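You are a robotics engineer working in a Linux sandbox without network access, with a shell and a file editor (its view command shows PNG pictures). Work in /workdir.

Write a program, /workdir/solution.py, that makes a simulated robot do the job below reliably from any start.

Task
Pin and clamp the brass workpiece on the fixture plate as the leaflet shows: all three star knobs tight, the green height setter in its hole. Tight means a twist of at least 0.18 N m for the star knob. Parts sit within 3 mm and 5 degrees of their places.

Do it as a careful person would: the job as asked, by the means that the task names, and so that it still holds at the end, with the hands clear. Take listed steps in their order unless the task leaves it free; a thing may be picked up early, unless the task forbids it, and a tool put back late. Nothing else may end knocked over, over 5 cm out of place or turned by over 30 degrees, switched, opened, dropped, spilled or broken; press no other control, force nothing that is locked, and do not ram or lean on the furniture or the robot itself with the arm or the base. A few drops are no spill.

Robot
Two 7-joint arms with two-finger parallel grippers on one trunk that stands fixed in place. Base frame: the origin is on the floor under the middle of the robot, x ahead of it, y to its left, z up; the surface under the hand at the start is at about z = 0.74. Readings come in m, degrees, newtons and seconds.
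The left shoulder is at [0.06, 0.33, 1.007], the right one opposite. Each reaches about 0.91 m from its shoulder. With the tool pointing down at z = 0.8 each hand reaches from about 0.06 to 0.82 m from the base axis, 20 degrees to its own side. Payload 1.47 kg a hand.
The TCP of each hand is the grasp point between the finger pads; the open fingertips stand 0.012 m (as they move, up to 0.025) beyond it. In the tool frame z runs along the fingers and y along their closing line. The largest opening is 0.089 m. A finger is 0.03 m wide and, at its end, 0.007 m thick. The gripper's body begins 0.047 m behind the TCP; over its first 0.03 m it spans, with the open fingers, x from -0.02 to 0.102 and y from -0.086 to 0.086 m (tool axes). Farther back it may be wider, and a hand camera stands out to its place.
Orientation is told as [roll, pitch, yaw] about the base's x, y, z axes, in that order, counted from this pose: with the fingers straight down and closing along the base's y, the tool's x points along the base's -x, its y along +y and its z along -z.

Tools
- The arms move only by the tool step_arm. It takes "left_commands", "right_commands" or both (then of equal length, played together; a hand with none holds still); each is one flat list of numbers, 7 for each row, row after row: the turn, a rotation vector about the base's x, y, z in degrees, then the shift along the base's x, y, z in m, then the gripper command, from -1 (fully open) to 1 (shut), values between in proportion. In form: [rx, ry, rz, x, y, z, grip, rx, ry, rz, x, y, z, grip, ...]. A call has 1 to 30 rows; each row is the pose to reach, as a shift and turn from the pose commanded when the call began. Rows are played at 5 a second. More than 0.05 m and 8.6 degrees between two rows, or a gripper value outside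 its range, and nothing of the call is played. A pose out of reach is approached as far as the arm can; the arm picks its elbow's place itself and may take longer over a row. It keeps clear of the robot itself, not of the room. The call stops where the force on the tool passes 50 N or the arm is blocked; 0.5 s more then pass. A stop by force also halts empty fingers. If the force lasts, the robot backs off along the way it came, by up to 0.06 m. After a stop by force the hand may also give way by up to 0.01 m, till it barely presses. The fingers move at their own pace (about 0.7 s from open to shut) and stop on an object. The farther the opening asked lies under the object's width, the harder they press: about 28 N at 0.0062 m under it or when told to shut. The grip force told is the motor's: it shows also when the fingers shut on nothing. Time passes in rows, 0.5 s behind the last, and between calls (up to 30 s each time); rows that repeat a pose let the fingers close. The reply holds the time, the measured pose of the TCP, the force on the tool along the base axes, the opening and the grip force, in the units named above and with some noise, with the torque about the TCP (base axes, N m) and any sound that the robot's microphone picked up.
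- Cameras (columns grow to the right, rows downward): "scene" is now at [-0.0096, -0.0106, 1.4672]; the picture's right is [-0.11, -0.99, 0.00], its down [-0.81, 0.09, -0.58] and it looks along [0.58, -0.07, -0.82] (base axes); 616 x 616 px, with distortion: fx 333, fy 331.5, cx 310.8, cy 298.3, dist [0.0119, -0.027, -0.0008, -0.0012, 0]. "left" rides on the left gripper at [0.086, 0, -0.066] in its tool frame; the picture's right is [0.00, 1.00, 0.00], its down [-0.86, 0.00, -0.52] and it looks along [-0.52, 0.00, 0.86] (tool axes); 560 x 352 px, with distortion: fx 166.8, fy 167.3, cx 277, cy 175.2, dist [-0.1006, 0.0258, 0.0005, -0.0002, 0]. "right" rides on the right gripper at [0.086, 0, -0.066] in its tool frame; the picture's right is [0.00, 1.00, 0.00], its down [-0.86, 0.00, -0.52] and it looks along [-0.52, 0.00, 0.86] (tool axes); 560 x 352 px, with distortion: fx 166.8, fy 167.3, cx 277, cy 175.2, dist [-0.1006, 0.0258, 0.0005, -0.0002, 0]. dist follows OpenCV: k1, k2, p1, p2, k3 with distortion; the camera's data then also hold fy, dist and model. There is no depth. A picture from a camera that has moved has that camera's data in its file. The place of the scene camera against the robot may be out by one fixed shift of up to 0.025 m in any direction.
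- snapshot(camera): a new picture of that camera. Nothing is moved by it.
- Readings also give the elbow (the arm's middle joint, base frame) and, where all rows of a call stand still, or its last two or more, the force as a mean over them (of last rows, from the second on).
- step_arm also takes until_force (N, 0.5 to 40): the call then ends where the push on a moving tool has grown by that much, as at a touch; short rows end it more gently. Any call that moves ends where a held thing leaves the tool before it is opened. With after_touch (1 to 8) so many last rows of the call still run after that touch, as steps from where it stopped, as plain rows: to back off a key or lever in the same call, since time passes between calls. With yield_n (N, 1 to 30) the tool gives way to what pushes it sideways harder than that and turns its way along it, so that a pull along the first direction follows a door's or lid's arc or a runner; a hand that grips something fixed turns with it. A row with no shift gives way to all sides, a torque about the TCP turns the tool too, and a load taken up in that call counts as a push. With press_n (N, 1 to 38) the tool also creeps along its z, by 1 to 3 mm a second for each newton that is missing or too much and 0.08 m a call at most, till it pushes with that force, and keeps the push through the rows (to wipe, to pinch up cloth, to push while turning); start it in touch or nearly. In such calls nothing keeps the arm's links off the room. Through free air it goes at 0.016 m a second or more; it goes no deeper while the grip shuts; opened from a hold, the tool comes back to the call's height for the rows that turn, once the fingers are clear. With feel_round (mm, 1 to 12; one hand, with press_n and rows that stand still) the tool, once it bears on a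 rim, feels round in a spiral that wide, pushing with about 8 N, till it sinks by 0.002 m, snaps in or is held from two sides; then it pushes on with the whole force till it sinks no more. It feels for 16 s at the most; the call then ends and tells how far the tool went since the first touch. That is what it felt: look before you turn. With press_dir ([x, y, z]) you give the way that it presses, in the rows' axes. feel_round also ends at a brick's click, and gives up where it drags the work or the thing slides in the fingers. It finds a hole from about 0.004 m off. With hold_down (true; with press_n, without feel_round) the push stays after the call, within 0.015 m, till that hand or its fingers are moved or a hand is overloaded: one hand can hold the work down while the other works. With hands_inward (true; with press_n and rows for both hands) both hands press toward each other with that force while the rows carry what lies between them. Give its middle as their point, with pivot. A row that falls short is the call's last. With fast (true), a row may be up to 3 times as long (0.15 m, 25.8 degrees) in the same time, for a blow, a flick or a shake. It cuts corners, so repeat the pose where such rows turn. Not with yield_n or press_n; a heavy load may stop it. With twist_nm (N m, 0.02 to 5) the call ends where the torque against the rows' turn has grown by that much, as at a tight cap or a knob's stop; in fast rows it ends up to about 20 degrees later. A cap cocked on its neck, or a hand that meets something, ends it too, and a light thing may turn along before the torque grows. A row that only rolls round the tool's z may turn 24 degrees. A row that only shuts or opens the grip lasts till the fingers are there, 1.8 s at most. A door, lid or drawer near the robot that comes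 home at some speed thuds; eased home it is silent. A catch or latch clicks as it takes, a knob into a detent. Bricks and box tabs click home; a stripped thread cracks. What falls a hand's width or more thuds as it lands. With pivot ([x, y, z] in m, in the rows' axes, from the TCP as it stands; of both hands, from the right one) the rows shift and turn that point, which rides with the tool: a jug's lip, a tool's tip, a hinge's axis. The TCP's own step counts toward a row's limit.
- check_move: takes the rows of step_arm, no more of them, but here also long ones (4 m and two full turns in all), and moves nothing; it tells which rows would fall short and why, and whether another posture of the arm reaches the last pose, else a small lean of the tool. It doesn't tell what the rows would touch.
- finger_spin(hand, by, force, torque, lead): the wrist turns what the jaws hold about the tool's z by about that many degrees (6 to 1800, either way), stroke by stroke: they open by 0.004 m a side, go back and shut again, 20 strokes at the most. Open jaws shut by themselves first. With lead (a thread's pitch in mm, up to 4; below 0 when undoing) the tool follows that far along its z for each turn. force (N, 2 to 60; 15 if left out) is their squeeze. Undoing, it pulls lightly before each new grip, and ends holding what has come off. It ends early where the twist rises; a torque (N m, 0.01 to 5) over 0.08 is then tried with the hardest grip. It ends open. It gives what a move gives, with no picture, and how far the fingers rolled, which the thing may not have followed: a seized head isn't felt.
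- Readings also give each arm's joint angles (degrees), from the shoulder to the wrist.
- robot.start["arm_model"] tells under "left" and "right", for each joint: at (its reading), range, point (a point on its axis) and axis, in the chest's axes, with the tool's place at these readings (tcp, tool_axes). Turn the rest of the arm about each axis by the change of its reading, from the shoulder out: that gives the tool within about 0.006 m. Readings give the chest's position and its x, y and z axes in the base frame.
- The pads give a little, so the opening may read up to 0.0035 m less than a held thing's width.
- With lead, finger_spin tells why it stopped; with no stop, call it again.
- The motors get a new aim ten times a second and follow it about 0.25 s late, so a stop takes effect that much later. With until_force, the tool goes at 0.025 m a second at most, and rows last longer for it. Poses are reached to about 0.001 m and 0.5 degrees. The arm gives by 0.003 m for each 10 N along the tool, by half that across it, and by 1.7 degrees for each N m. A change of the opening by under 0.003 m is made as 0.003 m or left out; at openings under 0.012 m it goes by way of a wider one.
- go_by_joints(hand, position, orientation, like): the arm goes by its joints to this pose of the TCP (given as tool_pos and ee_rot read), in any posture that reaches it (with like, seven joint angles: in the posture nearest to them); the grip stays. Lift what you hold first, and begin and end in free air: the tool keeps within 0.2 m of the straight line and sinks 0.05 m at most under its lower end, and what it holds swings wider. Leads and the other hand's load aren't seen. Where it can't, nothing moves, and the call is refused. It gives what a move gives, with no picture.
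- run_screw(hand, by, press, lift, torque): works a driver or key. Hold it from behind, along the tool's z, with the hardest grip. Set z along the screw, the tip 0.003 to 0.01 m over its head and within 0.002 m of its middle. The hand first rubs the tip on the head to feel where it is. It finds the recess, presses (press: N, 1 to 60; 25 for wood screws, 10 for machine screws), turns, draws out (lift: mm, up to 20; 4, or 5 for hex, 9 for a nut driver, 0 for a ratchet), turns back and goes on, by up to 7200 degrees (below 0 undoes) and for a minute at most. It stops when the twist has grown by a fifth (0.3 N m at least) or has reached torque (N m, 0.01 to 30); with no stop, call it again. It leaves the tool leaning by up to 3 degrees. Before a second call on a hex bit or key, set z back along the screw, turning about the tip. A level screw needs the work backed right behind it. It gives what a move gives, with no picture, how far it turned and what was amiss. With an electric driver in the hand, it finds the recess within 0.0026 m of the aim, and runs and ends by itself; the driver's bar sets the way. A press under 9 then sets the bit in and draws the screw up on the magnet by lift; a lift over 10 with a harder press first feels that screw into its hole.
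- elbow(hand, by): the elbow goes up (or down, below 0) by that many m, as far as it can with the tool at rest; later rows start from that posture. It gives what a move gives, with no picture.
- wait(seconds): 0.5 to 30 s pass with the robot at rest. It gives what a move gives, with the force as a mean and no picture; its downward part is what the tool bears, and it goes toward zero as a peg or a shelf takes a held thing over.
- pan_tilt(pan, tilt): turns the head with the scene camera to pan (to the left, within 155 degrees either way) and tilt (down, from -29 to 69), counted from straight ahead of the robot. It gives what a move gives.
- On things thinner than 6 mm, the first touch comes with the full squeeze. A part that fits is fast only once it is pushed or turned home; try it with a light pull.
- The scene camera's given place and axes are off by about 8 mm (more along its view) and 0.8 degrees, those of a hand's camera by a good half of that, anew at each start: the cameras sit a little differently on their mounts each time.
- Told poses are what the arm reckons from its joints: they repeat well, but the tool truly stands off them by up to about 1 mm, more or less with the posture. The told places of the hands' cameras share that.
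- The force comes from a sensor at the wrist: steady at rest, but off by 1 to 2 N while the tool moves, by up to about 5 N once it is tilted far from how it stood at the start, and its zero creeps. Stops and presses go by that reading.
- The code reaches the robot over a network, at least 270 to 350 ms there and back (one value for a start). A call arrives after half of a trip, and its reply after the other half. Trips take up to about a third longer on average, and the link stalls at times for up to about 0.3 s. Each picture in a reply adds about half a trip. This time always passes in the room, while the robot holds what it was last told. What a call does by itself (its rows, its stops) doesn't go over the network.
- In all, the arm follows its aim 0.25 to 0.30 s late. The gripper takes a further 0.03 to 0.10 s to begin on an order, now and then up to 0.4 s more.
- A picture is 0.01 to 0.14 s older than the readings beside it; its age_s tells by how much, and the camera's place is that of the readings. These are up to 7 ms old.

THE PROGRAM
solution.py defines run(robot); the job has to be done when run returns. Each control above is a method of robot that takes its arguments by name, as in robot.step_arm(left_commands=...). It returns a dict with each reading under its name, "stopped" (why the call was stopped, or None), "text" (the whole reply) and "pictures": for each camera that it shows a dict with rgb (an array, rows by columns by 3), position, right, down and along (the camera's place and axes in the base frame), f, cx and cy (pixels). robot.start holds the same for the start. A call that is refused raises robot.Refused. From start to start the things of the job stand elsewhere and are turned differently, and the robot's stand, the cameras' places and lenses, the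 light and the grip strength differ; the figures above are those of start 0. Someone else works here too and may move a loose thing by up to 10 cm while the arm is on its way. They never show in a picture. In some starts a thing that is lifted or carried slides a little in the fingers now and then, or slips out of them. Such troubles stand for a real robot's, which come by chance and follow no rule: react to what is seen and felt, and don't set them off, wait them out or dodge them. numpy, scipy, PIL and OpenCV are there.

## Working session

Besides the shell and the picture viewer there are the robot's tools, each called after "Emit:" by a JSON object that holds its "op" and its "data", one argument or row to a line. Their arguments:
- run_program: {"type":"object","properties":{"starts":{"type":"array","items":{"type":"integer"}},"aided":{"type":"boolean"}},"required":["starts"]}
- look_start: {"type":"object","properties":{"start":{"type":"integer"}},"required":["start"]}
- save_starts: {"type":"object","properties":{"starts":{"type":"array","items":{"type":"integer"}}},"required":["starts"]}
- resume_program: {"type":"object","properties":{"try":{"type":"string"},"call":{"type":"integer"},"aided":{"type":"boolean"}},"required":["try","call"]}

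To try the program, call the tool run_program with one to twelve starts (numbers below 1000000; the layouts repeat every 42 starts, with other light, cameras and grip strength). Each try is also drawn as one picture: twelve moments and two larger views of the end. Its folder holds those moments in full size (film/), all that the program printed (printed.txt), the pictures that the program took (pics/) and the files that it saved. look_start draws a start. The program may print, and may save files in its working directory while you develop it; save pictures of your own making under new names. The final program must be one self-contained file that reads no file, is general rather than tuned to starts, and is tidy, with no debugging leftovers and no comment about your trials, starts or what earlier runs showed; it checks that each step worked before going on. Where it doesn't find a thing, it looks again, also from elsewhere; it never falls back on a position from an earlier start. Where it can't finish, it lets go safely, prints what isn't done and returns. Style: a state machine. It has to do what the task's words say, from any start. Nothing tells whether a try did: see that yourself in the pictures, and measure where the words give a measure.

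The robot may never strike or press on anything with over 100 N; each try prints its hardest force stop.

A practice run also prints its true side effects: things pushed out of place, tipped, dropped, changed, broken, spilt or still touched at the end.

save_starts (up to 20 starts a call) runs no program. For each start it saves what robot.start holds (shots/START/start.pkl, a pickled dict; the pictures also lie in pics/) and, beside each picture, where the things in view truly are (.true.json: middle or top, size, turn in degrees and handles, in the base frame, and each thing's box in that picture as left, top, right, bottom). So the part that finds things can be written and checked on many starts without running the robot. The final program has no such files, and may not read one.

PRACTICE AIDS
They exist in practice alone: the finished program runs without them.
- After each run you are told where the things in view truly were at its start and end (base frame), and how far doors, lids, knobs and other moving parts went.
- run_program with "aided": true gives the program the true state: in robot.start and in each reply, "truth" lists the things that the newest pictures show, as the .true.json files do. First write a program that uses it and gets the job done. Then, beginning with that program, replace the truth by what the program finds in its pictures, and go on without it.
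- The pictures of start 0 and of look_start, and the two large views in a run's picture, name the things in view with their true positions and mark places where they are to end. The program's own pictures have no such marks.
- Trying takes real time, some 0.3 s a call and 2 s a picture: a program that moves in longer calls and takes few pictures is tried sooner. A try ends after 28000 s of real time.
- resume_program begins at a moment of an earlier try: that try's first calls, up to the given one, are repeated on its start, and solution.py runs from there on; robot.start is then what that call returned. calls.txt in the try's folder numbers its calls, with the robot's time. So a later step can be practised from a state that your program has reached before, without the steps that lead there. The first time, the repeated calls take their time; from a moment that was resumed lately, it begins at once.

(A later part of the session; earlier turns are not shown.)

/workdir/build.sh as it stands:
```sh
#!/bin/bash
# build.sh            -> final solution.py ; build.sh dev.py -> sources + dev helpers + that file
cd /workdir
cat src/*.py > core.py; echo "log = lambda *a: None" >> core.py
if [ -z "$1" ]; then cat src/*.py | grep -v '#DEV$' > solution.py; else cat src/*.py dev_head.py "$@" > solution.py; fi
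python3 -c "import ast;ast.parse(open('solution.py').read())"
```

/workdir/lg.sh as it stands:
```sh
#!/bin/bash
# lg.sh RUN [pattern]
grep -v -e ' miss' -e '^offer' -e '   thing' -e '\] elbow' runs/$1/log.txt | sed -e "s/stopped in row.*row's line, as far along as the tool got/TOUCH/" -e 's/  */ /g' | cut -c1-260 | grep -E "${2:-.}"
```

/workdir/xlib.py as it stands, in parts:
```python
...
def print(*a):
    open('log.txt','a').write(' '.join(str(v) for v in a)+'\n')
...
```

Emit:
{"op": "run_program", "data": {
  "starts": [241,244,245,246,220,219,232,248,250,226,218,251]
}}

```text
start 241: the program ran to its end; ended at 1435 s after 587 calls; force stops 0; side effects: none; picture: runs/020_start241/film.png
truly, at the start (base frame, m): dowel pin middle [0.711, 0.006, 0.758], turned -150.0 degrees; dowel pin middle [0.515, 0.008, 0.758], turned -33.0 degrees; brown spoil board middle [0.563, -0.51, 0.746], turned -34.0 degrees; brass workpiece middle [0.484, -0.07, 0.745], turned -33.0 degrees; black heel post middle [0.614, 0.238, 0.761], turned 42.0 degrees; red strap clamp middle [0.569, 0.218, 0.745], turned 85.0 degrees; black heel post middle [0.446, 0.141, 0.761], turned 118.0 degrees; red strap clamp middle [0.52, 0.113, 0.745], turned 95.0 degrees; black heel post middle [0.86, 0.234, 0.761], turned -151.0 degrees; red strap clamp middle [0.441, 0.068, 0.745], turned 45.0 degrees; green height setter middle [0.474, 0.205, 0.755], turned -29.0 degrees; star knob middle [0.514, -0.292, 0.754], turned 118.0 degrees; star knob middle [0.549, -0.402, 0.754], turned -54.0 degrees; star knob middle [0.806, -0.437, 0.754], turned 127.0 degrees; pin holder middle [0.663, 0.135, 0.748], turned -90.0 degrees; knob holder middle [0.683, -0.36,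 0.759], turned -90.0 degrees
truly, at the end (base frame, m): dowel pin middle [0.593, -0.135, 0.762], turned -153.0 degrees; dowel pin middle [0.593, -0.085, 0.762], turned 64.0 degrees; brown spoil board middle [0.593, -0.11, 0.762], turned 90.0 degrees; brass workpiece middle [0.593, -0.11, 0.773], turned -90.0 degrees; black heel post middle [0.593, -0.01, 0.766], turned -41.0 degrees; red strap clamp middle [0.593, -0.184, 0.783], turned 91.0 degrees; black heel post middle [0.668, -0.11, 0.766], turned -52.0 degrees; red strap clamp middle [0.642, -0.11, 0.783], turned -180.0 degrees; black heel post middle [0.593, -0.21, 0.766], turned 158.0 degrees; red strap clamp middle [0.593, -0.035, 0.783], turned -89.0 degrees; green height setter middle [0.668, -0.185, 0.76], turned 31.0 degrees; star knob middle [0.593, -0.035, 0.782], turned 41.0 degrees; star knob middle [0.643, -0.11, 0.782], turned -122.0 degrees; star knob middle [0.593, -0.185, 0.782], turned 10.0 degrees; tallest rib middle [0.49, -0.606, 0.807], turned -90.0 degrees; tail bone middle [0.49, -0.642, 0.765], turned -90.0 degrees
fetch: the strap clamp is not where it was
The set-up is complete.

start 244: the program ran to its end; ended at 1417 s after 573 calls; force stops 0; side effects: none; picture: runs/020_start244/film.png
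truly, at the start (base frame, m): dowel pin middle [0.689, -0.009, 0.758], turned -87.0 degrees; dowel pin middle [0.692, 0.119, 0.758], turned 170.0 degrees; brown spoil board middle [0.5, -0.41, 0.746], turned -112.0 degrees; brass workpiece middle [0.445, -0.279, 0.745], turned -178.0 degrees; black heel post middle [0.432, 0.202, 0.761], turned 160.0 degrees; red strap clamp middle [0.464, 0.107, 0.745], turned 98.0 degrees; black heel post middle [0.448, -0.083, 0.761], turned 1.0 degrees; red strap clamp middle [0.393, 0.258, 0.745], turned -165.0 degrees; black heel post middle [0.45, -0.131, 0.761], turned 75.0 degrees; red strap clamp middle [0.511, 0.232, 0.745], turned -84.0 degrees; green height setter middle [0.679, -0.073, 0.755], turned 155.0 degrees; star knob middle [0.43, -0.021, 0.754], turned -20.0 degrees; star knob middle [0.682, -0.211, 0.754], turned 26.0 degrees; star knob middle [0.737, -0.346, 0.754], turned -78.0 degrees; knob holder middle [0.633, -0.31, 0.759], turned -90.0 degrees; tallest rib middle [0.44, -0.556, 0.807], turned -90.0 degrees
truly, at the end (base frame, m): dowel pin middle [0.543, -0.035, 0.762], turned 169.0 degrees; brown spoil board middle [0.543, -0.06, 0.762], turned 90.0 degrees; brass workpiece middle [0.543, -0.059, 0.773], turned 90.0 degrees; black heel post middle [0.543, -0.16, 0.766], turned 43.0 degrees; red strap clamp middle [0.593, -0.06, 0.783], turned -179.0 degrees; black heel post middle [0.618, -0.06, 0.766], turned 95.0 degrees; red strap clamp middle [0.543, 0.014, 0.783], turned -90.0 degrees; black heel post middle [0.543, 0.04, 0.766], turned 102.0 degrees; red strap clamp middle [0.542, -0.135, 0.783], turned 91.0 degrees; green height setter middle [0.618, -0.135, 0.76], turned -53.0 degrees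; star knob middle [0.593, -0.06, 0.782], turned -15.0 degrees; star knob middle [0.543, 0.015, 0.782], turned -132.0 degrees; star knob middle [0.543, -0.135, 0.782], turned 90.0 degrees; tallest rib middle [0.44, -0.556, 0.807], turned -90.0 degrees; tail bone middle [0.44, -0.592, 0.765], turned -90.0 degrees; shortest rib middle [0.44, -0.628, 0.78], turned -90.0 degrees
The set-up is complete.

start 245: the program ran to its end; ended at 1482 s after 580 calls; force stops 0; side effects: none; picture: runs/020_start245/film.png
truly, at the start (base frame, m): dowel pin middle [0.428, 0.023, 0.758], turned 62.0 degrees; dowel pin middle [0.45, 0.187, 0.758], turned -45.0 degrees; brown spoil board middle [0.78, -0.376, 0.746], turned 48.0 degrees; brass workpiece middle [0.506, -0.309, 0.745], turned 163.0 degrees; black heel post middle [0.825, 0.278, 0.761], turned 45.0 degrees; red strap clamp middle [0.509, 0.14, 0.745], turned 16.0 degrees; black heel post middle [0.736, -0.036, 0.761], turned -85.0 degrees; red strap clamp middle [0.46, -0.093, 0.745], turned 146.0 degrees; black heel post middle [0.572, 0.193, 0.761], turned -60.0 degrees; red strap clamp middle [0.5, 0.221, 0.745], turned -66.0 degrees; green height setter middle [0.536, -0.1, 0.755], turned 82.0 degrees; star knob middle [0.607, -0.407, 0.754], turned 75.0 degrees; star knob middle [0.623, -0.328, 0.754], turned 148.0 degrees; star knob middle [0.527, -0.194, 0.754], turned -42.0 degrees; tallest rib middle [0.49, -0.506, 0.807], turned -90.0 degrees; knob holder middle [0.683, -0.26, 0.759], turned -90.0 degrees
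truly, at the end (base frame, m): brown spoil board middle [0.593, -0.01, 0.762], turned 90.0 degrees; brass workpiece middle [0.593, -0.01, 0.773], turned -90.0 degrees; red strap clamp middle [0.594, 0.064, 0.783], turned -90.0 degrees; black heel post middle [0.593, 0.09, 0.766], turned -156.0 degrees; red strap clamp middle [0.593, -0.084, 0.783], turned 90.0 degrees; black heel post middle [0.668, -0.01, 0.766], turned 45.0 degrees; red strap clamp middle [0.643, -0.011, 0.783], turned -179.0 degrees; green height setter middle [0.668, -0.085, 0.76], turned 85.0 degrees; star knob middle [0.593, 0.065, 0.782], turned 152.0 degrees; star knob middle [0.593, -0.085, 0.782], turned -54.0 degrees; star knob middle [0.643, -0.01, 0.782], turned 104.0 degrees; tallest rib middle [0.49, -0.506, 0.807], turned -90.0 degrees; shortest rib middle [0.49, -0.578, 0.78], turned -90.0 degrees; tail bone middle [0.49, -0.542, 0.765], turned -90.0 degrees; skull half middle [0.489, -0.614, 0.763], turned 0.0 degrees; short rib middle [0.49, -0.65, 0.789], turned -90.0 degrees
fetch: the fingers met something on the way to the workpiece
The set-up is complete.

start 246: the program ran to its end; ended at 1438 s after 578 calls; force stops 0; side effects: none; picture: runs/020_start246/film.png
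truly, at the start (base frame, m): dowel pin middle [0.574, 0.326, 0.758], turned -167.0 degrees; dowel pin middle [0.483, 0.266, 0.758], turned 161.0 degrees; brown spoil board middle [0.713, -0.349, 0.746], turned 140.0 degrees; brass workpiece middle [0.509, -0.179, 0.745], turned -157.0 degrees; black heel post middle [0.538, 0.269, 0.761], turned -122.0 degrees; red strap clamp middle [0.44, 0.192, 0.745], turned -163.0 degrees; black heel post middle [0.527, 0.332, 0.761], turned -165.0 degrees; red strap clamp middle [0.559, 0.444, 0.745], turned 145.0 degrees; black heel post middle [0.463, 0.321, 0.761], turned -132.0 degrees; red strap clamp middle [0.486, 0.119, 0.745], turned 51.0 degrees; green height setter middle [0.452, 0.405, 0.755], turned 153.0 degrees; star knob middle [0.463, 0.036, 0.754], turned 61.0 degrees; star knob middle [0.795, -0.224, 0.754], turned -147.0 degrees; star knob middle [0.47, -0.057, 0.754], turned -179.0 degrees; pin holder middle [0.663, 0.335, 0.748], turned -90.0 degrees; knob holder middle [0.683, -0.16, 0.759], turned -90.0 degrees
truly, at the end (base frame, m): dowel pin middle [0.593, 0.115, 0.762], turned -142.0 degrees; dowel pin middle [0.593, 0.065, 0.762], turned 0.0 degrees; brown spoil board middle [0.593, 0.09, 0.762], turned 90.0 degrees; brass workpiece middle [0.594, 0.09, 0.773], turned 90.0 degrees; black heel post middle [0.668, 0.09, 0.766], turned -54.0 degrees; red strap clamp middle [0.593, 0.015, 0.783], turned 90.0 degrees; red strap clamp middle [0.643, 0.09, 0.783], turned -180.0 degrees; black heel post middle [0.593, -0.01, 0.766], turned -27.0 degrees; red strap clamp middle [0.593, 0.164, 0.783], turned -89.0 degrees; green height setter middle [0.668, 0.015, 0.76], turned -9.0 degrees; star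 knob middle [0.593, 0.165, 0.782], turned 120.0 degrees; star knob middle [0.593, 0.015, 0.782], turned 63.0 degrees; star knob middle [0.643, 0.09, 0.782], turned -134.0 degrees; shortest rib middle [0.49, -0.478, 0.78], turned -90.0 degrees; short rib middle [0.49, -0.55, 0.789], turned -90.0 degrees; tallest rib middle [0.49, -0.406, 0.807], turned -90.0 degrees
The set-up is complete.

start 220: the program ran to its end; ended at 1384 s after 597 calls; force stops 0; side effects: none; picture: runs/020_start220/film.png
truly, at the start (base frame, m): dowel pin middle [0.388, 0.077, 0.758], turned -9.0 degrees; dowel pin middle [0.636, 0.285, 0.758], turned -18.0 degrees; brown spoil board middle [0.504, -0.231, 0.746], turned -71.0 degrees; brass workpiece middle [0.467, -0.353, 0.745], turned -1.0 degrees; black heel post middle [0.633, 0.231, 0.749], turned 95.0 degrees; red strap clamp middle [0.425, 0.285, 0.745], turned -135.0 degrees; black heel post middle [0.725, 0.296, 0.761], turned 71.0 degrees; red strap clamp middle [0.415, 0.028, 0.745], turned 16.0 degrees; black heel post middle [0.458, 0.154, 0.761], turned -72.0 degrees; red strap clamp middle [0.679, 0.074, 0.745], turned -92.0 degrees; green height setter middle [0.444, 0.086, 0.755], turned -134.0 degrees; star knob middle [0.499, -0.079, 0.76], turned 129.0 degrees; star knob middle [0.745, -0.299, 0.754], turned -103.0 degrees; star knob middle [0.694, -0.068, 0.754], turned 72.0 degrees; pin holder middle [0.539, 0.258, 0.748], turned -86.0 degrees; knob holder middle [0.633, -0.26, 0.759], turned -90.0 degrees
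truly, at the end (base frame, m): dowel pin middle [0.543, 0.015, 0.762], turned 99.0 degrees; brown spoil board middle [0.543, -0.01, 0.762], turned -90.0 degrees; brass workpiece middle [0.543, -0.01, 0.773], turned -90.0 degrees; black heel post middle [0.543, -0.11, 0.766], turned -116.0 degrees; red strap clamp middle [0.543, -0.085, 0.783], turned 90.0 degrees; black heel post middle [0.543, 0.09, 0.766], turned 131.0 degrees; red strap clamp middle [0.592, -0.01, 0.783], turned -180.0 degrees; black heel post middle [0.618, -0.01, 0.766], turned 167.0 degrees; red strap clamp middle [0.543, 0.064, 0.783], turned -89.0 degrees; green height setter middle [0.618, -0.085, 0.76], turned 16.0 degrees; star knob middle [0.593, -0.01, 0.782], turned -73.0 degrees; star knob middle [0.543, -0.085, 0.782], turned 96.0 degrees; star knob middle [0.543, 0.065, 0.782], turned -177.0 degrees; tallest rib middle [0.44, -0.506, 0.807], turned -90.0 degrees; shortest rib middle [0.44, -0.578, 0.78], turned -90.0 degrees; tail bone middle [0.44, -0.542, 0.765], turned -90.0 degrees
The set-up is complete.

start 219: the program ran to its end; ended at 1526 s after 635 calls; force stops 0; side effects: none; picture: runs/020_start219/film.png
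truly, at the start (base frame, m): dowel pin middle [0.514, 0.195, 0.758], turned -81.0 degrees; dowel pin middle [0.731, 0.003, 0.758], turned 27.0 degrees; brown spoil board middle [0.785, -0.217, 0.746], turned 154.0 degrees; brass workpiece middle [0.593, -0.379, 0.745], turned -84.0 degrees; black heel post middle [0.709, 0.109, 0.761], turned 8.0 degrees; red strap clamp middle [0.428, 0.123, 0.745], turned -57.0 degrees; black heel post middle [0.787, 0.356, 0.761], turned -47.0 degrees; red strap clamp middle [0.7, 0.161, 0.745], turned -178.0 degrees; black heel post middle [0.406, 0.34, 0.761], turned 47.0 degrees; red strap clamp middle [0.709, 0.323, 0.745], turned -124.0 degrees; green height setter middle [0.407, -0.004, 0.755], turned 56.0 degrees; star knob middle [0.408, -0.092, 0.754], turned -60.0 degrees; star knob middle [0.655, -0.034, 0.758], turned 102.0 degrees; star knob middle [0.594, -0.074, 0.761], turned -2.0 degrees; pin holder middle [0.613, 0.285, 0.748], turned -90.0 degrees; knob holder middle [0.633, -0.21, 0.759], turned -90.0 degrees
truly, at the end (base frame, m): dowel pin middle [0.543, 0.065, 0.762], turned -104.0 degrees; brown spoil board middle [0.543, 0.04, 0.762], turned -90.0 degrees; brass workpiece middle [0.543, 0.04, 0.773], turned -90.0 degrees; black heel post middle [0.618, 0.04, 0.766], turned 9.0 degrees; red strap clamp middle [0.593, 0.04, 0.783], turned -180.0 degrees; black heel post middle [0.543, 0.14, 0.766], turned -28.0 degrees; red strap clamp middle [0.543, -0.034, 0.783], turned 90.0 degrees; red strap clamp middle [0.544, 0.114, 0.783], turned -90.0 degrees; green height setter middle [0.618, -0.035, 0.76], turned 126.0 degrees; star knob middle [0.593, 0.04, 0.782], turned 33.0 degrees; star knob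 middle [0.543, -0.035, 0.782], turned 82.0 degrees; star knob middle [0.543, 0.115, 0.782], turned -117.0 degrees; tallest rib middle [0.44, -0.456, 0.807], turned -90.0 degrees; shortest rib middle [0.44, -0.528, 0.78], turned -90.0 degrees; tail bone middle [0.44, -0.492, 0.765], turned -90.0 degrees; short rib middle [0.44, -0.6, 0.789], turned -90.0 degrees
The set-up is complete.

start 232: the program ran to its end; ended at 1638 s after 648 calls; force stops 0; side effects: none; picture: runs/020_start232/film.png
truly, at the start (base frame, m): dowel pin middle [0.671, 0.336, 0.758], turned -86.0 degrees; dowel pin middle [0.554, 0.146, 0.758], turned 144.0 degrees; brown spoil board middle [0.706, -0.271, 0.746], turned -91.0 degrees; brass workpiece middle [0.594, -0.289, 0.745], turned -110.0 degrees; black heel post middle [0.87, 0.231, 0.761], turned 62.0 degrees; red strap clamp middle [0.627, 0.239, 0.745], turned -165.0 degrees; black heel post middle [0.529, 0.318, 0.761], turned -54.0 degrees; red strap clamp middle [0.586, 0.328, 0.745], turned 118.0 degrees; black heel post middle [0.567, 0.188, 0.761], turned -42.0 degrees; red strap clamp middle [0.661, 0.174, 0.745], turned -177.0 degrees; green height setter middle [0.595, 0.064, 0.755], turned -112.0 degrees; star knob middle [0.703, -0.004, 0.765], turned 141.0 degrees; star knob middle [0.636, 0.0, 0.758], turned -91.0 degrees; star knob middle [0.654, -0.142, 0.754], turned -35.0 degrees; pin holder middle [0.763, 0.285, 0.748], turned -90.0 degrees
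truly, at the end (base frame, m): dowel pin middle [0.693, 0.015, 0.762], turned -101.0 degrees; dowel pin middle [0.693, 0.065, 0.762], turned -166.0 degrees; brown spoil board middle [0.694, 0.04, 0.762], turned -90.0 degrees; brass workpiece middle [0.694, 0.04, 0.773], turned -90.0 degrees; black heel post middle [0.693, -0.06, 0.766], turned 5.0 degrees; red strap clamp middle [0.694, 0.114, 0.783], turned -87.0 degrees; black heel post middle [0.768, 0.04, 0.766], turned 22.0 degrees; red strap clamp middle [0.743, 0.039, 0.783], turned -177.0 degrees; black heel post middle [0.693, 0.14, 0.766], turned 87.0 degrees; red strap clamp middle [0.693, -0.035, 0.783], turned 90.0 degrees; green height setter middle [0.768, -0.035, 0.76], turned 177.0 degrees; star knob middle [0.743, 0.04, 0.782], turned 171.0 degrees; star knob middle [0.693, -0.035, 0.782], turned -27.0 degrees; star knob middle [0.693, 0.115, 0.782], turned 69.0 degrees; tallest rib middle [0.59, -0.456, 0.807], turned -90.0 degrees; shortest rib middle [0.59, -0.528, 0.78], turned -90.0 degrees
fetch: the right hand stopped: stopped in row 4 (right hand): the held thing left the tool; the commanded pose is now the measured one
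The set-up is complete.

start 248: the program ran to its end; ended at 1447 s after 569 calls; force stops 0; side effects: none; picture: runs/020_start248/film.png
truly, at the start (base frame, m): dowel pin middle [0.517, 0.371, 0.758], turned -151.0 degrees; dowel pin middle [0.553, 0.36, 0.758], turned -141.0 degrees; brown spoil board middle [0.498, -0.278, 0.746], turned -44.0 degrees; brass workpiece middle [0.49, -0.14, 0.745], turned -172.0 degrees; black heel post middle [0.448, 0.073, 0.761], turned -179.0 degrees; red strap clamp middle [0.732, 0.116, 0.745], turned 117.0 degrees; black heel post middle [0.541, 0.262, 0.761], turned -21.0 degrees; red strap clamp middle [0.441, 0.007, 0.745], turned 127.0 degrees; black heel post middle [0.501, -0.055, 0.761], turned 99.0 degrees; red strap clamp middle [0.506, 0.174, 0.745], turned -108.0 degrees; green height setter middle [0.743, 0.273, 0.755], turned -147.0 degrees; star knob middle [0.606, 0.021, 0.766], turned 151.0 degrees; star knob middle [0.585, -0.257, 0.75], turned 13.0 degrees; star knob middle [0.731, -0.004, 0.754], turned -177.0 degrees; knob holder middle [0.627, -0.232, 0.759], turned -77.0 degrees; tallest rib middle [0.49, -0.456, 0.807], turned -90.0 degrees
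truly, at the end (base frame, m): dowel pin middle [0.593, 0.015, 0.762], turned -92.0 degrees; dowel pin middle [0.593, 0.065, 0.762], turned -35.0 degrees; brown spoil board middle [0.593, 0.039, 0.762], turned -90.0 degrees; brass workpiece middle [0.593, 0.04, 0.773], turned -90.0 degrees; black heel post middle [0.593, -0.06, 0.766], turned -20.0 degrees; red strap clamp middle [0.593, 0.114, 0.783], turned -90.0 degrees; black heel post middle [0.668, 0.04, 0.766], turned -60.0 degrees; red strap clamp middle [0.593, -0.034, 0.783], turned 90.0 degrees; red strap clamp middle [0.642, 0.04, 0.783], turned -180.0 degrees; green height setter middle [0.668, -0.035, 0.76], turned 180.0 degrees; star knob middle [0.643, 0.04, 0.782], turned -175.0 degrees; star knob middle [0.593, -0.035, 0.782], turned 32.0 degrees; star knob middle [0.593, 0.115, 0.782], turned -73.0 degrees; tallest rib middle [0.49, -0.456, 0.807], turned -90.0 degrees; shortest rib middle [0.49, -0.528, 0.78], turned -90.0 degrees; tail bone middle [0.49, -0.492, 0.765], turned -90.0 degrees
The set-up is complete.

start 250: the program ran to its end; ended at 1677 s after 660 calls; force stops 0; side effects: none; picture: runs/020_start250/film.png
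truly, at the start (base frame, m): dowel pin middle [0.583, 0.228, 0.758], turned -128.0 degrees; dowel pin middle [0.778, 0.118, 0.758], turned -4.0 degrees; brown spoil board middle [0.617, -0.252, 0.746], turned 172.0 degrees; brass workpiece middle [0.526, -0.16, 0.745], turned 162.0 degrees; black heel post middle [0.777, 0.064, 0.761], turned -137.0 degrees; red strap clamp middle [0.558, 0.122, 0.745], turned -139.0 degrees; black heel post middle [0.553, 0.278, 0.761], turned -98.0 degrees; red strap clamp middle [0.5, 0.015, 0.745], turned 59.0 degrees; black heel post middle [0.912, 0.168, 0.761], turned 70.0 degrees; red strap clamp middle [0.518, 0.213, 0.745], turned -15.0 degrees; green height setter middle [0.493, 0.159, 0.755], turned 80.0 degrees; star knob middle [0.86, -0.356, 0.754], turned 4.0 degrees; star knob middle [0.487, -0.264, 0.754], turned 40.0 degrees; star knob middle [0.6, -0.363, 0.754], turned -100.0 degrees; knob holder middle [0.733, -0.26, 0.759], turned -90.0 degrees; tallest rib middle [0.54, -0.506, 0.807], turned -90.0 degrees
truly, at the end (base frame, m): dowel pin middle [0.643, 0.015, 0.762], turned -154.0 degrees; dowel pin middle [0.643, -0.035, 0.762], turned -20.0 degrees; brown spoil board middle [0.643, -0.011, 0.762], turned 90.0 degrees; brass workpiece middle [0.643, -0.011, 0.773], turned 90.0 degrees; red strap clamp middle [0.643, -0.084, 0.783], turned 90.0 degrees; black heel post middle [0.643, 0.09, 0.766], turned -113.0 degrees; red strap clamp middle [0.692, -0.01, 0.783], turned -180.0 degrees; black heel post middle [0.643, -0.11, 0.766], turned 57.0 degrees; red strap clamp middle [0.643, 0.064, 0.783], turned -90.0 degrees; green height setter middle [0.718, -0.085, 0.76], turned 104.0 degrees; star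 knob middle [0.643, -0.085, 0.782], turned -10.0 degrees; star knob middle [0.693, -0.01, 0.782], turned -14.0 degrees; star knob middle [0.643, 0.065, 0.782], turned 47.0 degrees; tallest rib middle [0.54, -0.506, 0.807], turned -90.0 degrees; shortest rib middle [0.54, -0.578, 0.78], turned -90.0 degrees; tail bone middle [0.54, -0.542, 0.765], turned -90.0 degrees
align: the left hand stopped: stopped in row 20 (left hand): the held thing left the tool; the commanded pose is now the measured one
align: the right hand stopped: stopped in row 9 (right hand): the held thing left the tool; the commanded pose is now the measured one
The set-up is complete.

start 226: the program ran to its end; ended at 1557 s after 585 calls; force stops 0; side effects: none; picture: runs/020_start226/film.png
truly, at the start (base frame, m): dowel pin middle [0.679, 0.23, 0.746], turned 90.0 degrees; dowel pin middle [0.498, 0.191, 0.758], turned 55.0 degrees; brown spoil board middle [0.43, -0.363, 0.746], turned -64.0 degrees; brass workpiece middle [0.411, -0.227, 0.745], turned 101.0 degrees; black heel post middle [0.684, 0.042, 0.761], turned -133.0 degrees; red strap clamp middle [0.444, -0.065, 0.745], turned 73.0 degrees; black heel post middle [0.777, 0.283, 0.761], turned -161.0 degrees; red strap clamp middle [0.409, 0.261, 0.745], turned -30.0 degrees; black heel post middle [0.408, 0.005, 0.761], turned 148.0 degrees; red strap clamp middle [0.434, 0.121, 0.745], turned -138.0 degrees; green height setter middle [0.464, -0.132, 0.755], turned -83.0 degrees; star knob middle [0.738, -0.271, 0.754], turned -73.0 degrees; star knob middle [0.659, -0.049, 0.754], turned -168.0 degrees; star knob middle [0.555, -0.456, 0.754], turned 163.0 degrees; knob holder middle [0.633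, -0.31, 0.759], turned -90.0 degrees; pin holder middle [0.594, 0.201, 0.748], turned -91.0 degrees
truly, at the end (base frame, m): dowel pin middle [0.543, -0.085, 0.762], turned -43.0 degrees; dowel pin middle [0.543, -0.035, 0.762], turned 113.0 degrees; brown spoil board middle [0.543, -0.06, 0.762], turned -90.0 degrees; brass workpiece middle [0.544, -0.06, 0.773], turned 90.0 degrees; black heel post middle [0.543, 0.04, 0.766], turned -173.0 degrees; red strap clamp middle [0.543, 0.014, 0.783], turned -89.0 degrees; black heel post middle [0.543, -0.16, 0.766], turned 157.0 degrees; red strap clamp middle [0.543, -0.134, 0.783], turned 91.0 degrees; black heel post middle [0.618, -0.06, 0.766], turned 152.0 degrees; red strap clamp middle [0.592, -0.061, 0.783], turned -179.0 degrees; green height setter middle [0.618, -0.135, 0.76], turned 65.0 degrees; star knob middle [0.543, 0.015, 0.782], turned 104.0 degrees; star knob middle [0.543, -0.135, 0.782], turned 163.0 degrees; star knob middle [0.593, -0.06, 0.782], turned -146.0 degrees; tallest rib middle [0.44, -0.556, 0.807], turned -90.0 degrees; tail bone middle [0.44, -0.592, 0.765], turned -90.0 degrees
The set-up is complete.

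start 218: the program ran to its end; ended at 1488 s after 569 calls; force stops 0; side effects: none; picture: runs/020_start218/film.png
truly, at the start (base frame, m): dowel pin middle [0.743, 0.223, 0.758], turned -178.0 degrees; dowel pin middle [0.742, -0.029, 0.758], turned 152.0 degrees; brown spoil board middle [0.51, -0.172, 0.746], turned 142.0 degrees; brass workpiece middle [0.503, -0.315, 0.745], turned 47.0 degrees; black heel post middle [0.597, 0.389, 0.761], turned 136.0 degrees; red strap clamp middle [0.526, 0.274, 0.745], turned -117.0 degrees; black heel post middle [0.698, 0.054, 0.761], turned -55.0 degrees; red strap clamp middle [0.462, 0.363, 0.745], turned -156.0 degrees; black heel post middle [0.536, 0.179, 0.761], turned 70.0 degrees; red strap clamp middle [0.717, 0.149, 0.745], turned 81.0 degrees; green height setter middle [0.503, -0.023, 0.755], turned 54.0 degrees; star knob middle [0.634, -0.089, 0.761], turned -83.0 degrees; star knob middle [0.839, -0.131, 0.754], turned -42.0 degrees; star knob middle [0.532, -0.02, 0.772], turned 39.0 degrees; pin holder middle [0.663, 0.285, 0.748], turned -90.0 degrees; knob holder middle [0.683, -0.21, 0.759], turned -90.0 degrees
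truly, at the end (base frame, m): dowel pin middle [0.593, 0.065, 0.762], turned 131.0 degrees; brown spoil board middle [0.593, 0.04, 0.762], turned 90.0 degrees; brass workpiece middle [0.593, 0.04, 0.773], turned -90.0 degrees; black heel post middle [0.593, 0.14, 0.766], turned -57.0 degrees; red strap clamp middle [0.642, 0.04, 0.783], turned -180.0 degrees; red strap clamp middle [0.593, 0.114, 0.783], turned -90.0 degrees; black heel post middle [0.668, 0.04, 0.766], turned 116.0 degrees; red strap clamp middle [0.593, -0.035, 0.783], turned 91.0 degrees; green height setter middle [0.668, -0.035, 0.76], turned 147.0 degrees; star knob middle [0.593, 0.115, 0.782], turned 1.0 degrees; star knob middle [0.593, -0.035, 0.782], turned -149.0 degrees; star knob middle [0.643, 0.04, 0.782], turned -11.0 degrees; tallest rib middle [0.49, -0.456, 0.807], turned -90.0 degrees; shortest rib middle [0.49, -0.528, 0.78], turned -90.0 degrees; tail bone middle [0.49, -0.492, 0.765], turned -90.0 degrees; short rib middle [0.49, -0.6, 0.789], turned -90.0 degrees
The set-up is complete.

start 251: the program ran to its end; ended at 1523 s after 608 calls; force stops 0; side effects: none; picture: runs/020_start251/film.png
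truly, at the start (base frame, m): dowel pin middle [0.518, 0.271, 0.758], turned 177.0 degrees; dowel pin middle [0.709, 0.107, 0.758], turned 21.0 degrees; brown spoil board middle [0.535, -0.297, 0.746], turned -154.0 degrees; brass workpiece middle [0.49, -0.161, 0.745], turned -103.0 degrees; black heel post middle [0.522, 0.039, 0.761], turned -5.0 degrees; red strap clamp middle [0.483, -0.038, 0.745], turned 141.0 degrees; black heel post middle [0.546, 0.124, 0.761], turned -67.0 degrees; red strap clamp middle [0.48, 0.129, 0.745], turned -90.0 degrees; black heel post middle [0.618, -0.11, 0.766], turned -8.0 degrees; red strap clamp middle [0.457, 0.266, 0.745], turned 109.0 degrees; green height setter middle [0.556, 0.283, 0.755], turned -113.0 degrees; star knob middle [0.675, -0.144, 0.754], turned -55.0 degrees; star knob middle [0.78, -0.275, 0.754], turned 179.0 degrees; star knob middle [0.767, -0.379, 0.754], turned -13.0 degrees; knob holder middle [0.683, -0.26, 0.759], turned -90.0 degrees; tallest rib middle [0.49, -0.506, 0.807], turned -90.0 degrees
truly, at the end (base frame, m): dowel pin middle [0.593, -0.035, 0.762], turned 88.0 degrees; brown spoil board middle [0.593, -0.01, 0.762], turned -90.0 degrees; brass workpiece middle [0.593, -0.01, 0.773], turned 90.0 degrees; black heel post middle [0.668, -0.01, 0.766], turned 18.0 degrees; red strap clamp middle [0.642, -0.011, 0.783], turned 180.0 degrees; black heel post middle [0.593, 0.09, 0.766], turned -155.0 degrees; red strap clamp middle [0.593, 0.064, 0.783], turned -90.0 degrees; black heel post middle [0.593, -0.11, 0.766], turned -147.0 degrees; red strap clamp middle [0.593, -0.084, 0.783], turned 90.0 degrees; green height setter middle [0.668, -0.085, 0.76], turned 115.0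 degrees; star knob middle [0.593, -0.085, 0.782], turned 66.0 degrees; star knob middle [0.593, 0.065, 0.782], turned 76.0 degrees; star knob middle [0.643, -0.01, 0.782], turned 19.0 degrees; tallest rib middle [0.49, -0.506, 0.807], turned -90.0 degrees; shortest rib middle [0.49, -0.578, 0.78], turned -90.0 degrees; tail bone middle [0.49, -0.542, 0.765], turned -90.0 degrees
fetch: the star knob is not where it was
The set-up is complete.
```

```bash
cd /workdir && cp solution.py v/solution_run020.py && rm -rf v/src_run020 && cp -r src v/src_run020
ls runs/020_start250 runs/020_start250/film; python3 - <<'E'
import cv2,numpy as np
ims=[cv2.imread(f'/workdir/runs/020_start{s}/film.png') for s in (250,232)]
print(ims[0].shape)
E
```

```text
runs/020_start250:
calls.txt
film
film.png
pics
printed.txt
solution.py

runs/020_start250/film:
00_0s.png
01_44s.png
02_79s.png
03_162s.png
04_233s.png
05_366s.png
06_508s.png
07_738s.png
08_868s.png
09_1115s.png
10_1350s.png
11_1677s.png
(1000, 1280, 3)
```

View /workdir/runs/020_start250/film.png

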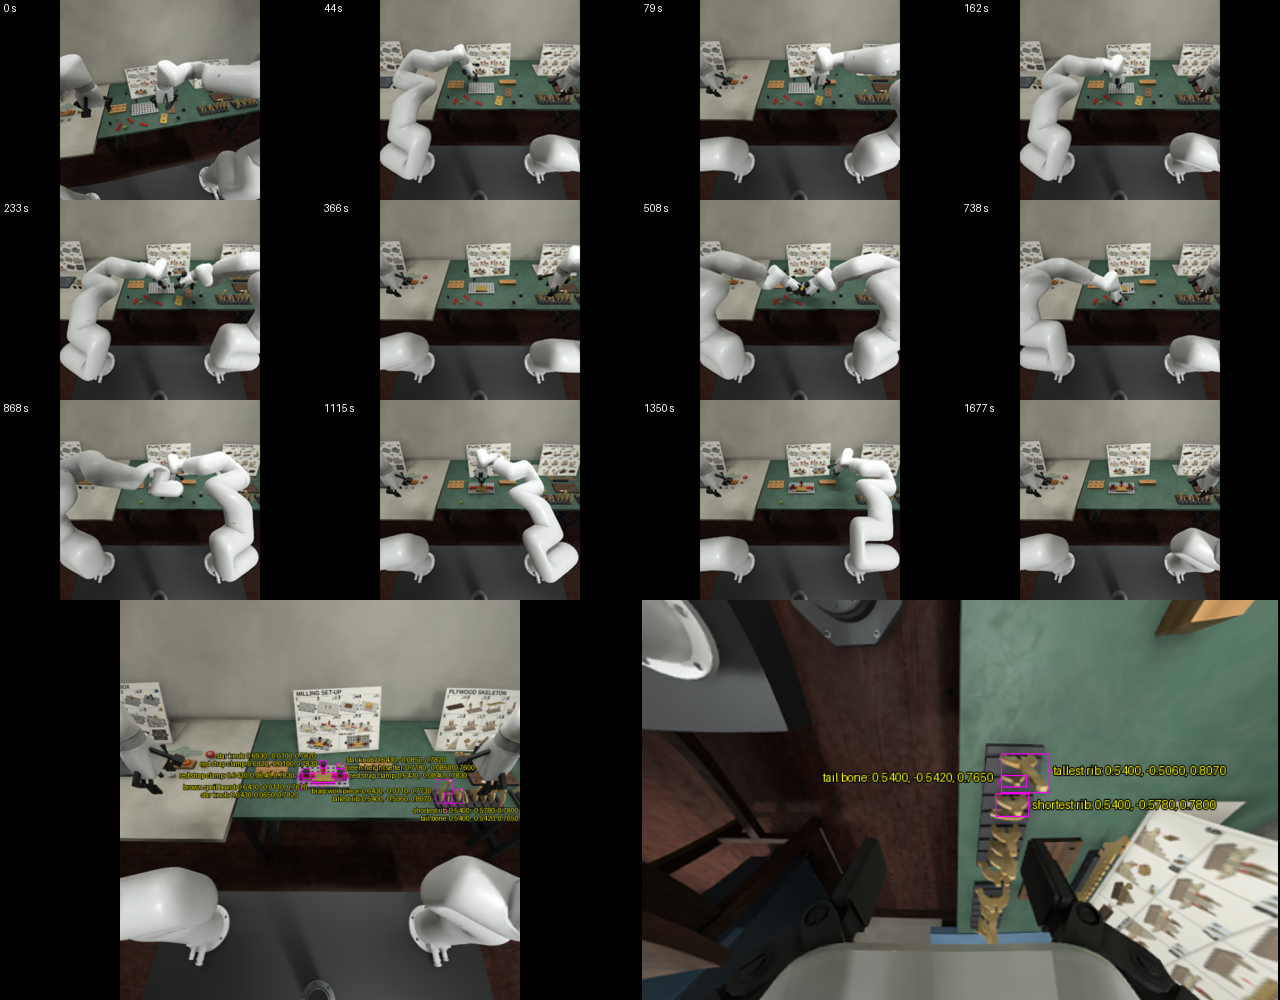

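View /workdir/runs/020_start232/film.png

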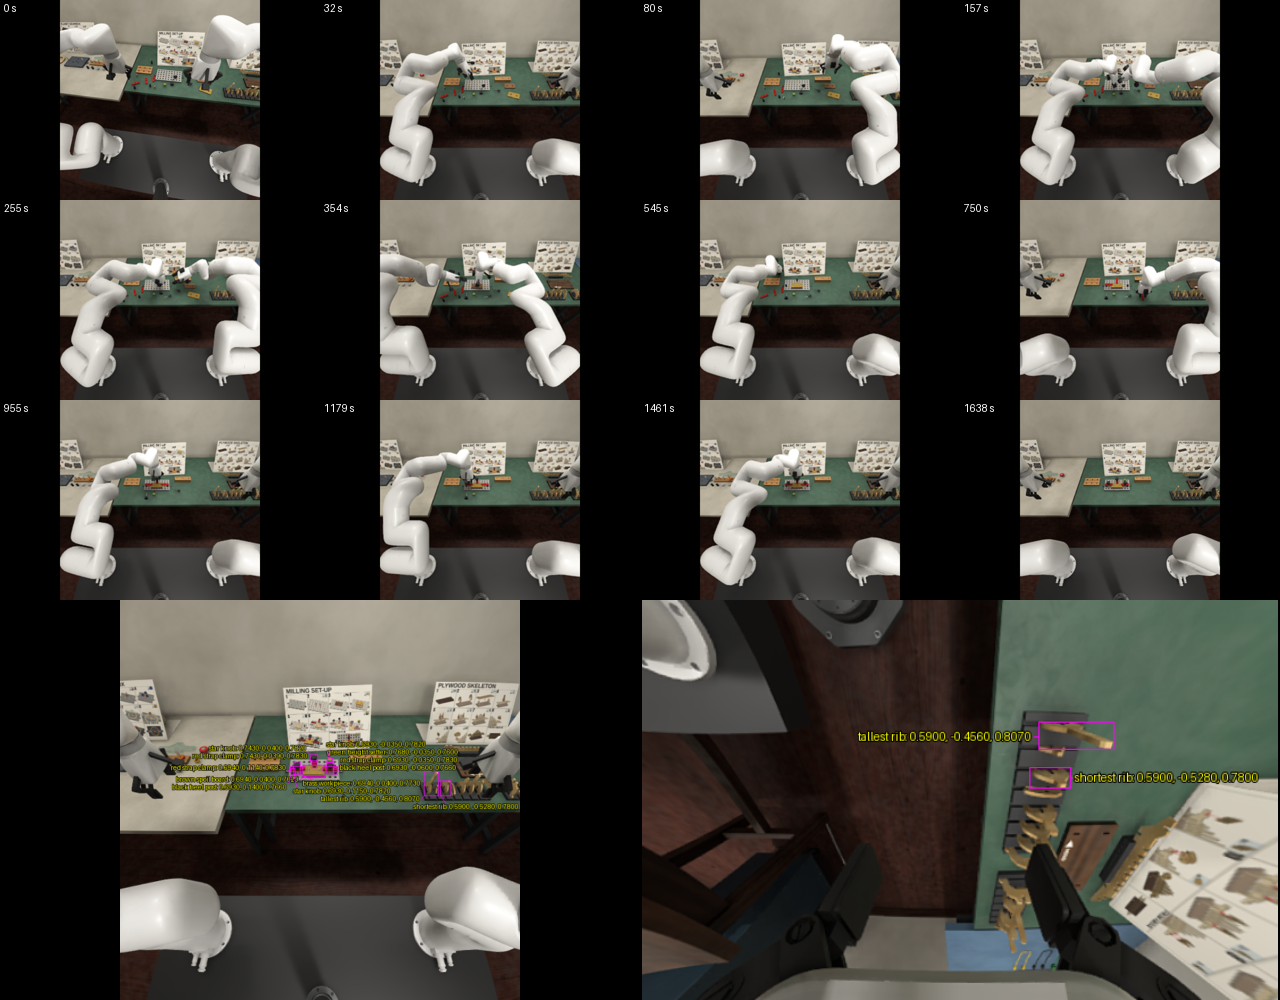

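```bash
cd /workdir && for p in "211 307" "217 318" "213 455"; do set -- $p; grep -m1 -E "^ *$2\b" runs/019_start$1/calls.txt | cut -c1-140; grep -E "^STATE .* $2 " runs/019_start$1/log.txt; done
cat > dev/r211.py <<'E'
RESUME=('019_start211',307)
STOP=lambda job,name: job.link.reading['clock']>1000 or job.places[3].done
E
cat > dev/r217.py <<'E'
RESUME=('019_start217',318,'search')
def PATCH(job): job.suspect=np.array([.635,-.018,.76]); job.unseen=0
STOP=lambda job,name: job.link.reading['clock']>1100 or job.places[6].done
E
cat > dev/r213.py <<'E'
RESUME=('019_start213',455)
STOP=lambda job,name: job.link.reading['clock']>1400 or job.places[9].done
E
./build.sh dev/r211.py
```

```text
307 588.2 s step_arm
STATE search 588.2 307 102
318 612.2 s step_arm
STATE choose 612.2 318 81
STATE fetch 612.2 318 89
455 841.4 s step_arm
STATE search 841.4 455 72
```

Emit:
{"op": "resume_program", "data": {
  "try": "019_start211",
  "call": 307
}}

```text
start 211: the program ran to its end; ended at 783 s after 86 calls; force stops 0; side effects: none; picture: runs/021_start211/film.png
truly, at the start (base frame, m): dowel pin middle [0.533, 0.169, 0.758], turned -73.0 degrees; dowel pin middle [0.493, 0.157, 0.758], turned 85.0 degrees; brown spoil board middle [0.536, -0.365, 0.746], turned 63.0 degrees; brass workpiece middle [0.416, -0.261, 0.745], turned -9.0 degrees; black heel post middle [0.719, 0.306, 0.761], turned -106.0 degrees; red strap clamp middle [0.407, 0.199, 0.745], turned 158.0 degrees; black heel post middle [0.674, -0.051, 0.761], turned 123.0 degrees; red strap clamp middle [0.389, 0.123, 0.745], turned 157.0 degrees; black heel post middle [0.452, 0.319, 0.761], turned 20.0 degrees; red strap clamp middle [0.414, 0.035, 0.745], turned -130.0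 degrees; green height setter middle [0.684, 0.056, 0.755], turned 42.0 degrees; star knob middle [0.456, -0.173, 0.754], turned 121.0 degrees; star knob middle [0.558, -0.214, 0.754], turned 140.0 degrees; star knob middle [0.437, -0.349, 0.754], turned -63.0 degrees; pin holder middle [0.613, 0.235, 0.748], turned -90.0 degrees; knob holder middle [0.633, -0.26, 0.759], turned -90.0 degrees
truly, at the end (base frame, m): dowel pin middle [0.543, 0.015, 0.762], turned -166.0 degrees; dowel pin middle [0.543, -0.035, 0.762], turned 58.0 degrees; brown spoil board middle [0.544, -0.01, 0.762], turned 90.0 degrees; brass workpiece middle [0.543, -0.01, 0.773], turned 90.0 degrees; black heel post middle [0.719, 0.306, 0.761], turned -106.0 degrees; red strap clamp middle [0.407, 0.199, 0.745], turned 158.0 degrees; black heel post middle [0.674, -0.051, 0.761], turned 123.0 degrees; red strap clamp middle [0.389, 0.123, 0.745], turned 157.0 degrees; black heel post middle [0.452, 0.319, 0.761], turned 20.0 degrees; red strap clamp middle [0.414, 0.035, 0.745], turned -130.0 degrees; green height setter middle [0.684, 0.056, 0.755], turned 42.0 degrees; star knob middle [0.456, -0.173, 0.754], turned 121.0 degrees; star knob middle [0.558, -0.214, 0.754], turned 140.0 degrees; star knob middle [0.437, -0.349, 0.754], turned -63.0 degrees; tallest rib middle [0.44, -0.506, 0.807], turned -90.0 degrees; shortest rib middle [0.44, -0.578, 0.78], turned -90.0 degrees
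ERR SystemError('stop')
t 782.3 cpu 32
```

```bash
cd /workdir; ./lg.sh 021_start211 'STATE|PUSH|PLAN|TROUBLE|TOUCH|fit' | cut -c1-170; grep "thing workpiece" runs/021_start211/log.txt; ./build.sh dev/r217.py
```

```text
STATE search 588.2 307 1
STATE choose 613.9 323 4
PUSH workpiece [ 0.4639 -0.0583 0.7446] left [ 0.4733 -0.1265 0.7721] [-0.0091 0.0338 0. ]
STATE push 613.9 323 15
STATE search 646.9 330 15
STATE choose 667.7 341 18
PUSH workpiece [ 0.4601 -0.0411 0.7446] left [0.479 0.0291 0.767 ] [-0.0091 -0.0338 0. ]
STATE push 667.7 341 24
STATE search 699.0 348 24
STATE choose 725.3 362 27
PLAN workpiece workpiece 3.7 left [ 0.4515 -0.0677 0.7446] 
STATE fetch 725.3 362 28
 fit 1 fetch workpiece [-0.34 -0.1 0.08] [-0.42 -0.07 -0.03] merit [1.1 0.89] [0.9]
STATE align 752.8 373 29
 fit 2 measure workpiece [ 0.39 -0.88 -0.1 ] [0.02 0.42 0.08] merit [0.62 0.84] [0.86, 0.65]
 fit 3 measure workpiece [ 0.36 -0.85 0.16] [0.03 0.32 0.06] merit [0.73 0.72] [0.61, 0.62, 0.84, 0.66]
STATE insert 763.1 380 32
STATE release 774.6 388 32
 fit 4 seated workpiece [ 0.02 0.47 -0.08] [-0.19 0.41 0.02] merit [0.84 0.74] [0.76, 0.67]
STATE choose 782.3 393 32
   thing workpiece [ 0.464 -0.058  0.745] 0
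   thing workpiece [ 0.46  -0.041  0.745] 0
   thing workpiece [ 0.451 -0.068  0.745] 0
```

Emit:
{"op": "resume_program", "data": {
  "try": "019_start217",
  "call": 318
}}

```text
start 217: the program ran to its end; ended at 755 s after 61 calls; force stops 0; side effects: none; picture: runs/022_start217/film.png
truly, at the start (base frame, m): dowel pin middle [0.734, 0.113, 0.758], turned 108.0 degrees; dowel pin middle [0.675, 0.133, 0.758], turned 40.0 degrees; brown spoil board middle [0.586, -0.227, 0.746], turned 100.0 degrees; brass workpiece middle [0.477, -0.129, 0.745], turned 137.0 degrees; black heel post middle [0.528, 0.313, 0.761], turned -8.0 degrees; red strap clamp middle [0.46, 0.082, 0.745], turned -180.0 degrees; black heel post middle [0.535, 0.042, 0.761], turned 45.0 degrees; red strap clamp middle [0.484, 0.197, 0.745], turned 162.0 degrees; black heel post middle [0.571, 0.231, 0.761], turned -36.0 degrees; red strap clamp middle [0.733, 0.051, 0.745], turned -42.0 degrees; green height setter middle [0.523, 0.256, 0.755], turned 54.0 degrees; star knob middle [0.501, -0.353, 0.754], turned 170.0 degrees; star knob middle [0.466, 0.016, 0.754], turned 66.0 degrees; star knob middle [0.458, -0.242, 0.754], turned -160.0 degrees; knob holder middle [0.683, -0.26, 0.759], turned -90.0 degrees; pin holder middle [0.663, 0.235, 0.748], turned -90.0 degrees
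truly, at the end (base frame, m): dowel pin middle [0.593, -0.035, 0.762], turned 93.0 degrees; dowel pin middle [0.593, 0.015, 0.762], turned -145.0 degrees; brown spoil board middle [0.593, -0.01, 0.762], turned 90.0 degrees; brass workpiece middle [0.593, -0.01, 0.773], turned 90.0 degrees; black heel post middle [0.593, -0.11, 0.766], turned 80.0 degrees; red strap clamp middle [0.46, 0.082, 0.745], turned -180.0 degrees; black heel post middle [0.668, -0.01, 0.766], turned 15.0 degrees; red strap clamp middle [0.484, 0.197, 0.745], turned 162.0 degrees; black heel post middle [0.593, 0.09, 0.766], turned -62.0 degrees; red strap clamp middle [0.733, 0.052, 0.745], turned -42.0 degrees; green height setter middle [0.523, 0.256, 0.755], turned 54.0 degrees; star knob middle [0.501, -0.353, 0.754], turned 170.0 degrees; star knob middle [0.434, 0.033, 0.75], turned 63.0 degrees; star knob middle [0.458, -0.242, 0.754], turned -160.0 degrees; knob holder middle [0.683, -0.26, 0.759], turned -90.0 degrees; tallest rib middle [0.49, -0.506, 0.807], turned -90.0 degrees
ERR SystemError('stop')
t 755.1 cpu 32
```

```bash
cd /workdir; ./lg.sh 022_start217 'STATE|PUSH|PLAN|TROUBLE|TOUCH' | cut -c1-150 | paste -s -d'|' | cut -c1-900; ./build.sh dev/r213.py
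```

```text
STATE search 612.2 318 1|STATE choose 631.7 329 3|PLAN right post None 12.9 right [ 0.6358 -0.0179 0.7646] |STATE fetch 631.7 329 21|STATE put_down 659.8 334 22| [338 t=669.8] step_arm {'until_force': 2} ["TOUCH"]|STATE choose 672.6 340 24|PLAN right post right post 3.4 right [ 0.4688 -0.0356 0.7486] handover|STATE fetch 672.6 340 26|STATE hand_over 685.9 345 26|STATE align 717.2 358 28|STATE insert 732.9 366 32|STATE release 742.8 373 32|STATE choose 755.1 379 32
```

Emit:
{"op": "resume_program", "data": {
  "try": "019_start213",
  "call": 455
}}

```text
start 213: the program ran to its end; ended at 1009 s after 85 calls; force stops 0; side effects: none; picture: runs/023_start213/film.png
truly, at the start (base frame, m): dowel pin middle [0.747, 0.158, 0.758], turned -108.0 degrees; dowel pin middle [0.804, 0.196, 0.758], turned 52.0 degrees; brown spoil board middle [0.553, -0.314, 0.746], turned -22.0 degrees; brass workpiece middle [0.472, -0.101, 0.745], turned 35.0 degrees; black heel post middle [0.735, -0.006, 0.761], turned 154.0 degrees; red strap clamp middle [0.487, 0.151, 0.745], turned -111.0 degrees; black heel post middle [0.482, -0.01, 0.761], turned -113.0 degrees; red strap clamp middle [0.424, 0.039, 0.745], turned -72.0 degrees; black heel post middle [0.725, -0.101, 0.761], turned 136.0 degrees; red strap clamp middle [0.477, 0.238, 0.745], turned -35.0 degrees; green height setter middle [0.551, 0.101, 0.755], turned 142.0 degrees; star knob middle [0.758, -0.456, 0.754], turned -61.0 degrees; star knob middle [0.484, -0.432, 0.754], turned -177.0 degrees; star knob middle [0.623, -0.465, 0.754], turned -52.0 degrees; pin holder middle [0.663, 0.135, 0.748], turned -90.0 degrees; knob holder middle [0.683, -0.36, 0.759], turned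 -90.0 degrees
truly, at the end (base frame, m): dowel pin middle [0.593, -0.085, 0.762], turned -133.0 degrees; dowel pin middle [0.593, -0.135, 0.762], turned 31.0 degrees; brown spoil board middle [0.593, -0.11, 0.762], turned -90.0 degrees; brass workpiece middle [0.593, -0.11, 0.773], turned 90.0 degrees; black heel post middle [0.593, -0.21, 0.766], turned 136.0 degrees; red strap clamp middle [0.642, -0.11, 0.783], turned 180.0 degrees; black heel post middle [0.668, -0.11, 0.766], turned 140.0 degrees; red strap clamp middle [0.593, -0.036, 0.783], turned -90.0 degrees; black heel post middle [0.593, -0.01, 0.766], turned 120.0 degrees; red strap clamp middle [0.593, -0.184, 0.783], turned 90.0 degrees; green height setter middle [0.551, 0.101, 0.755], turned 142.0 degrees; star knob middle [0.758, -0.456, 0.754], turned -61.0 degrees; star knob middle [0.484, -0.432, 0.754], turned -177.0 degrees; star knob middle [0.623, -0.465, 0.754], turned -52.0 degrees; knob holder middle [0.683, -0.36, 0.759], turned -90.0 degrees; clamping leaflet middle [0.878, -0.121, 0.873], turned -89.0 degrees
ERR SystemError('stop')
t 1008.8 cpu 16
```

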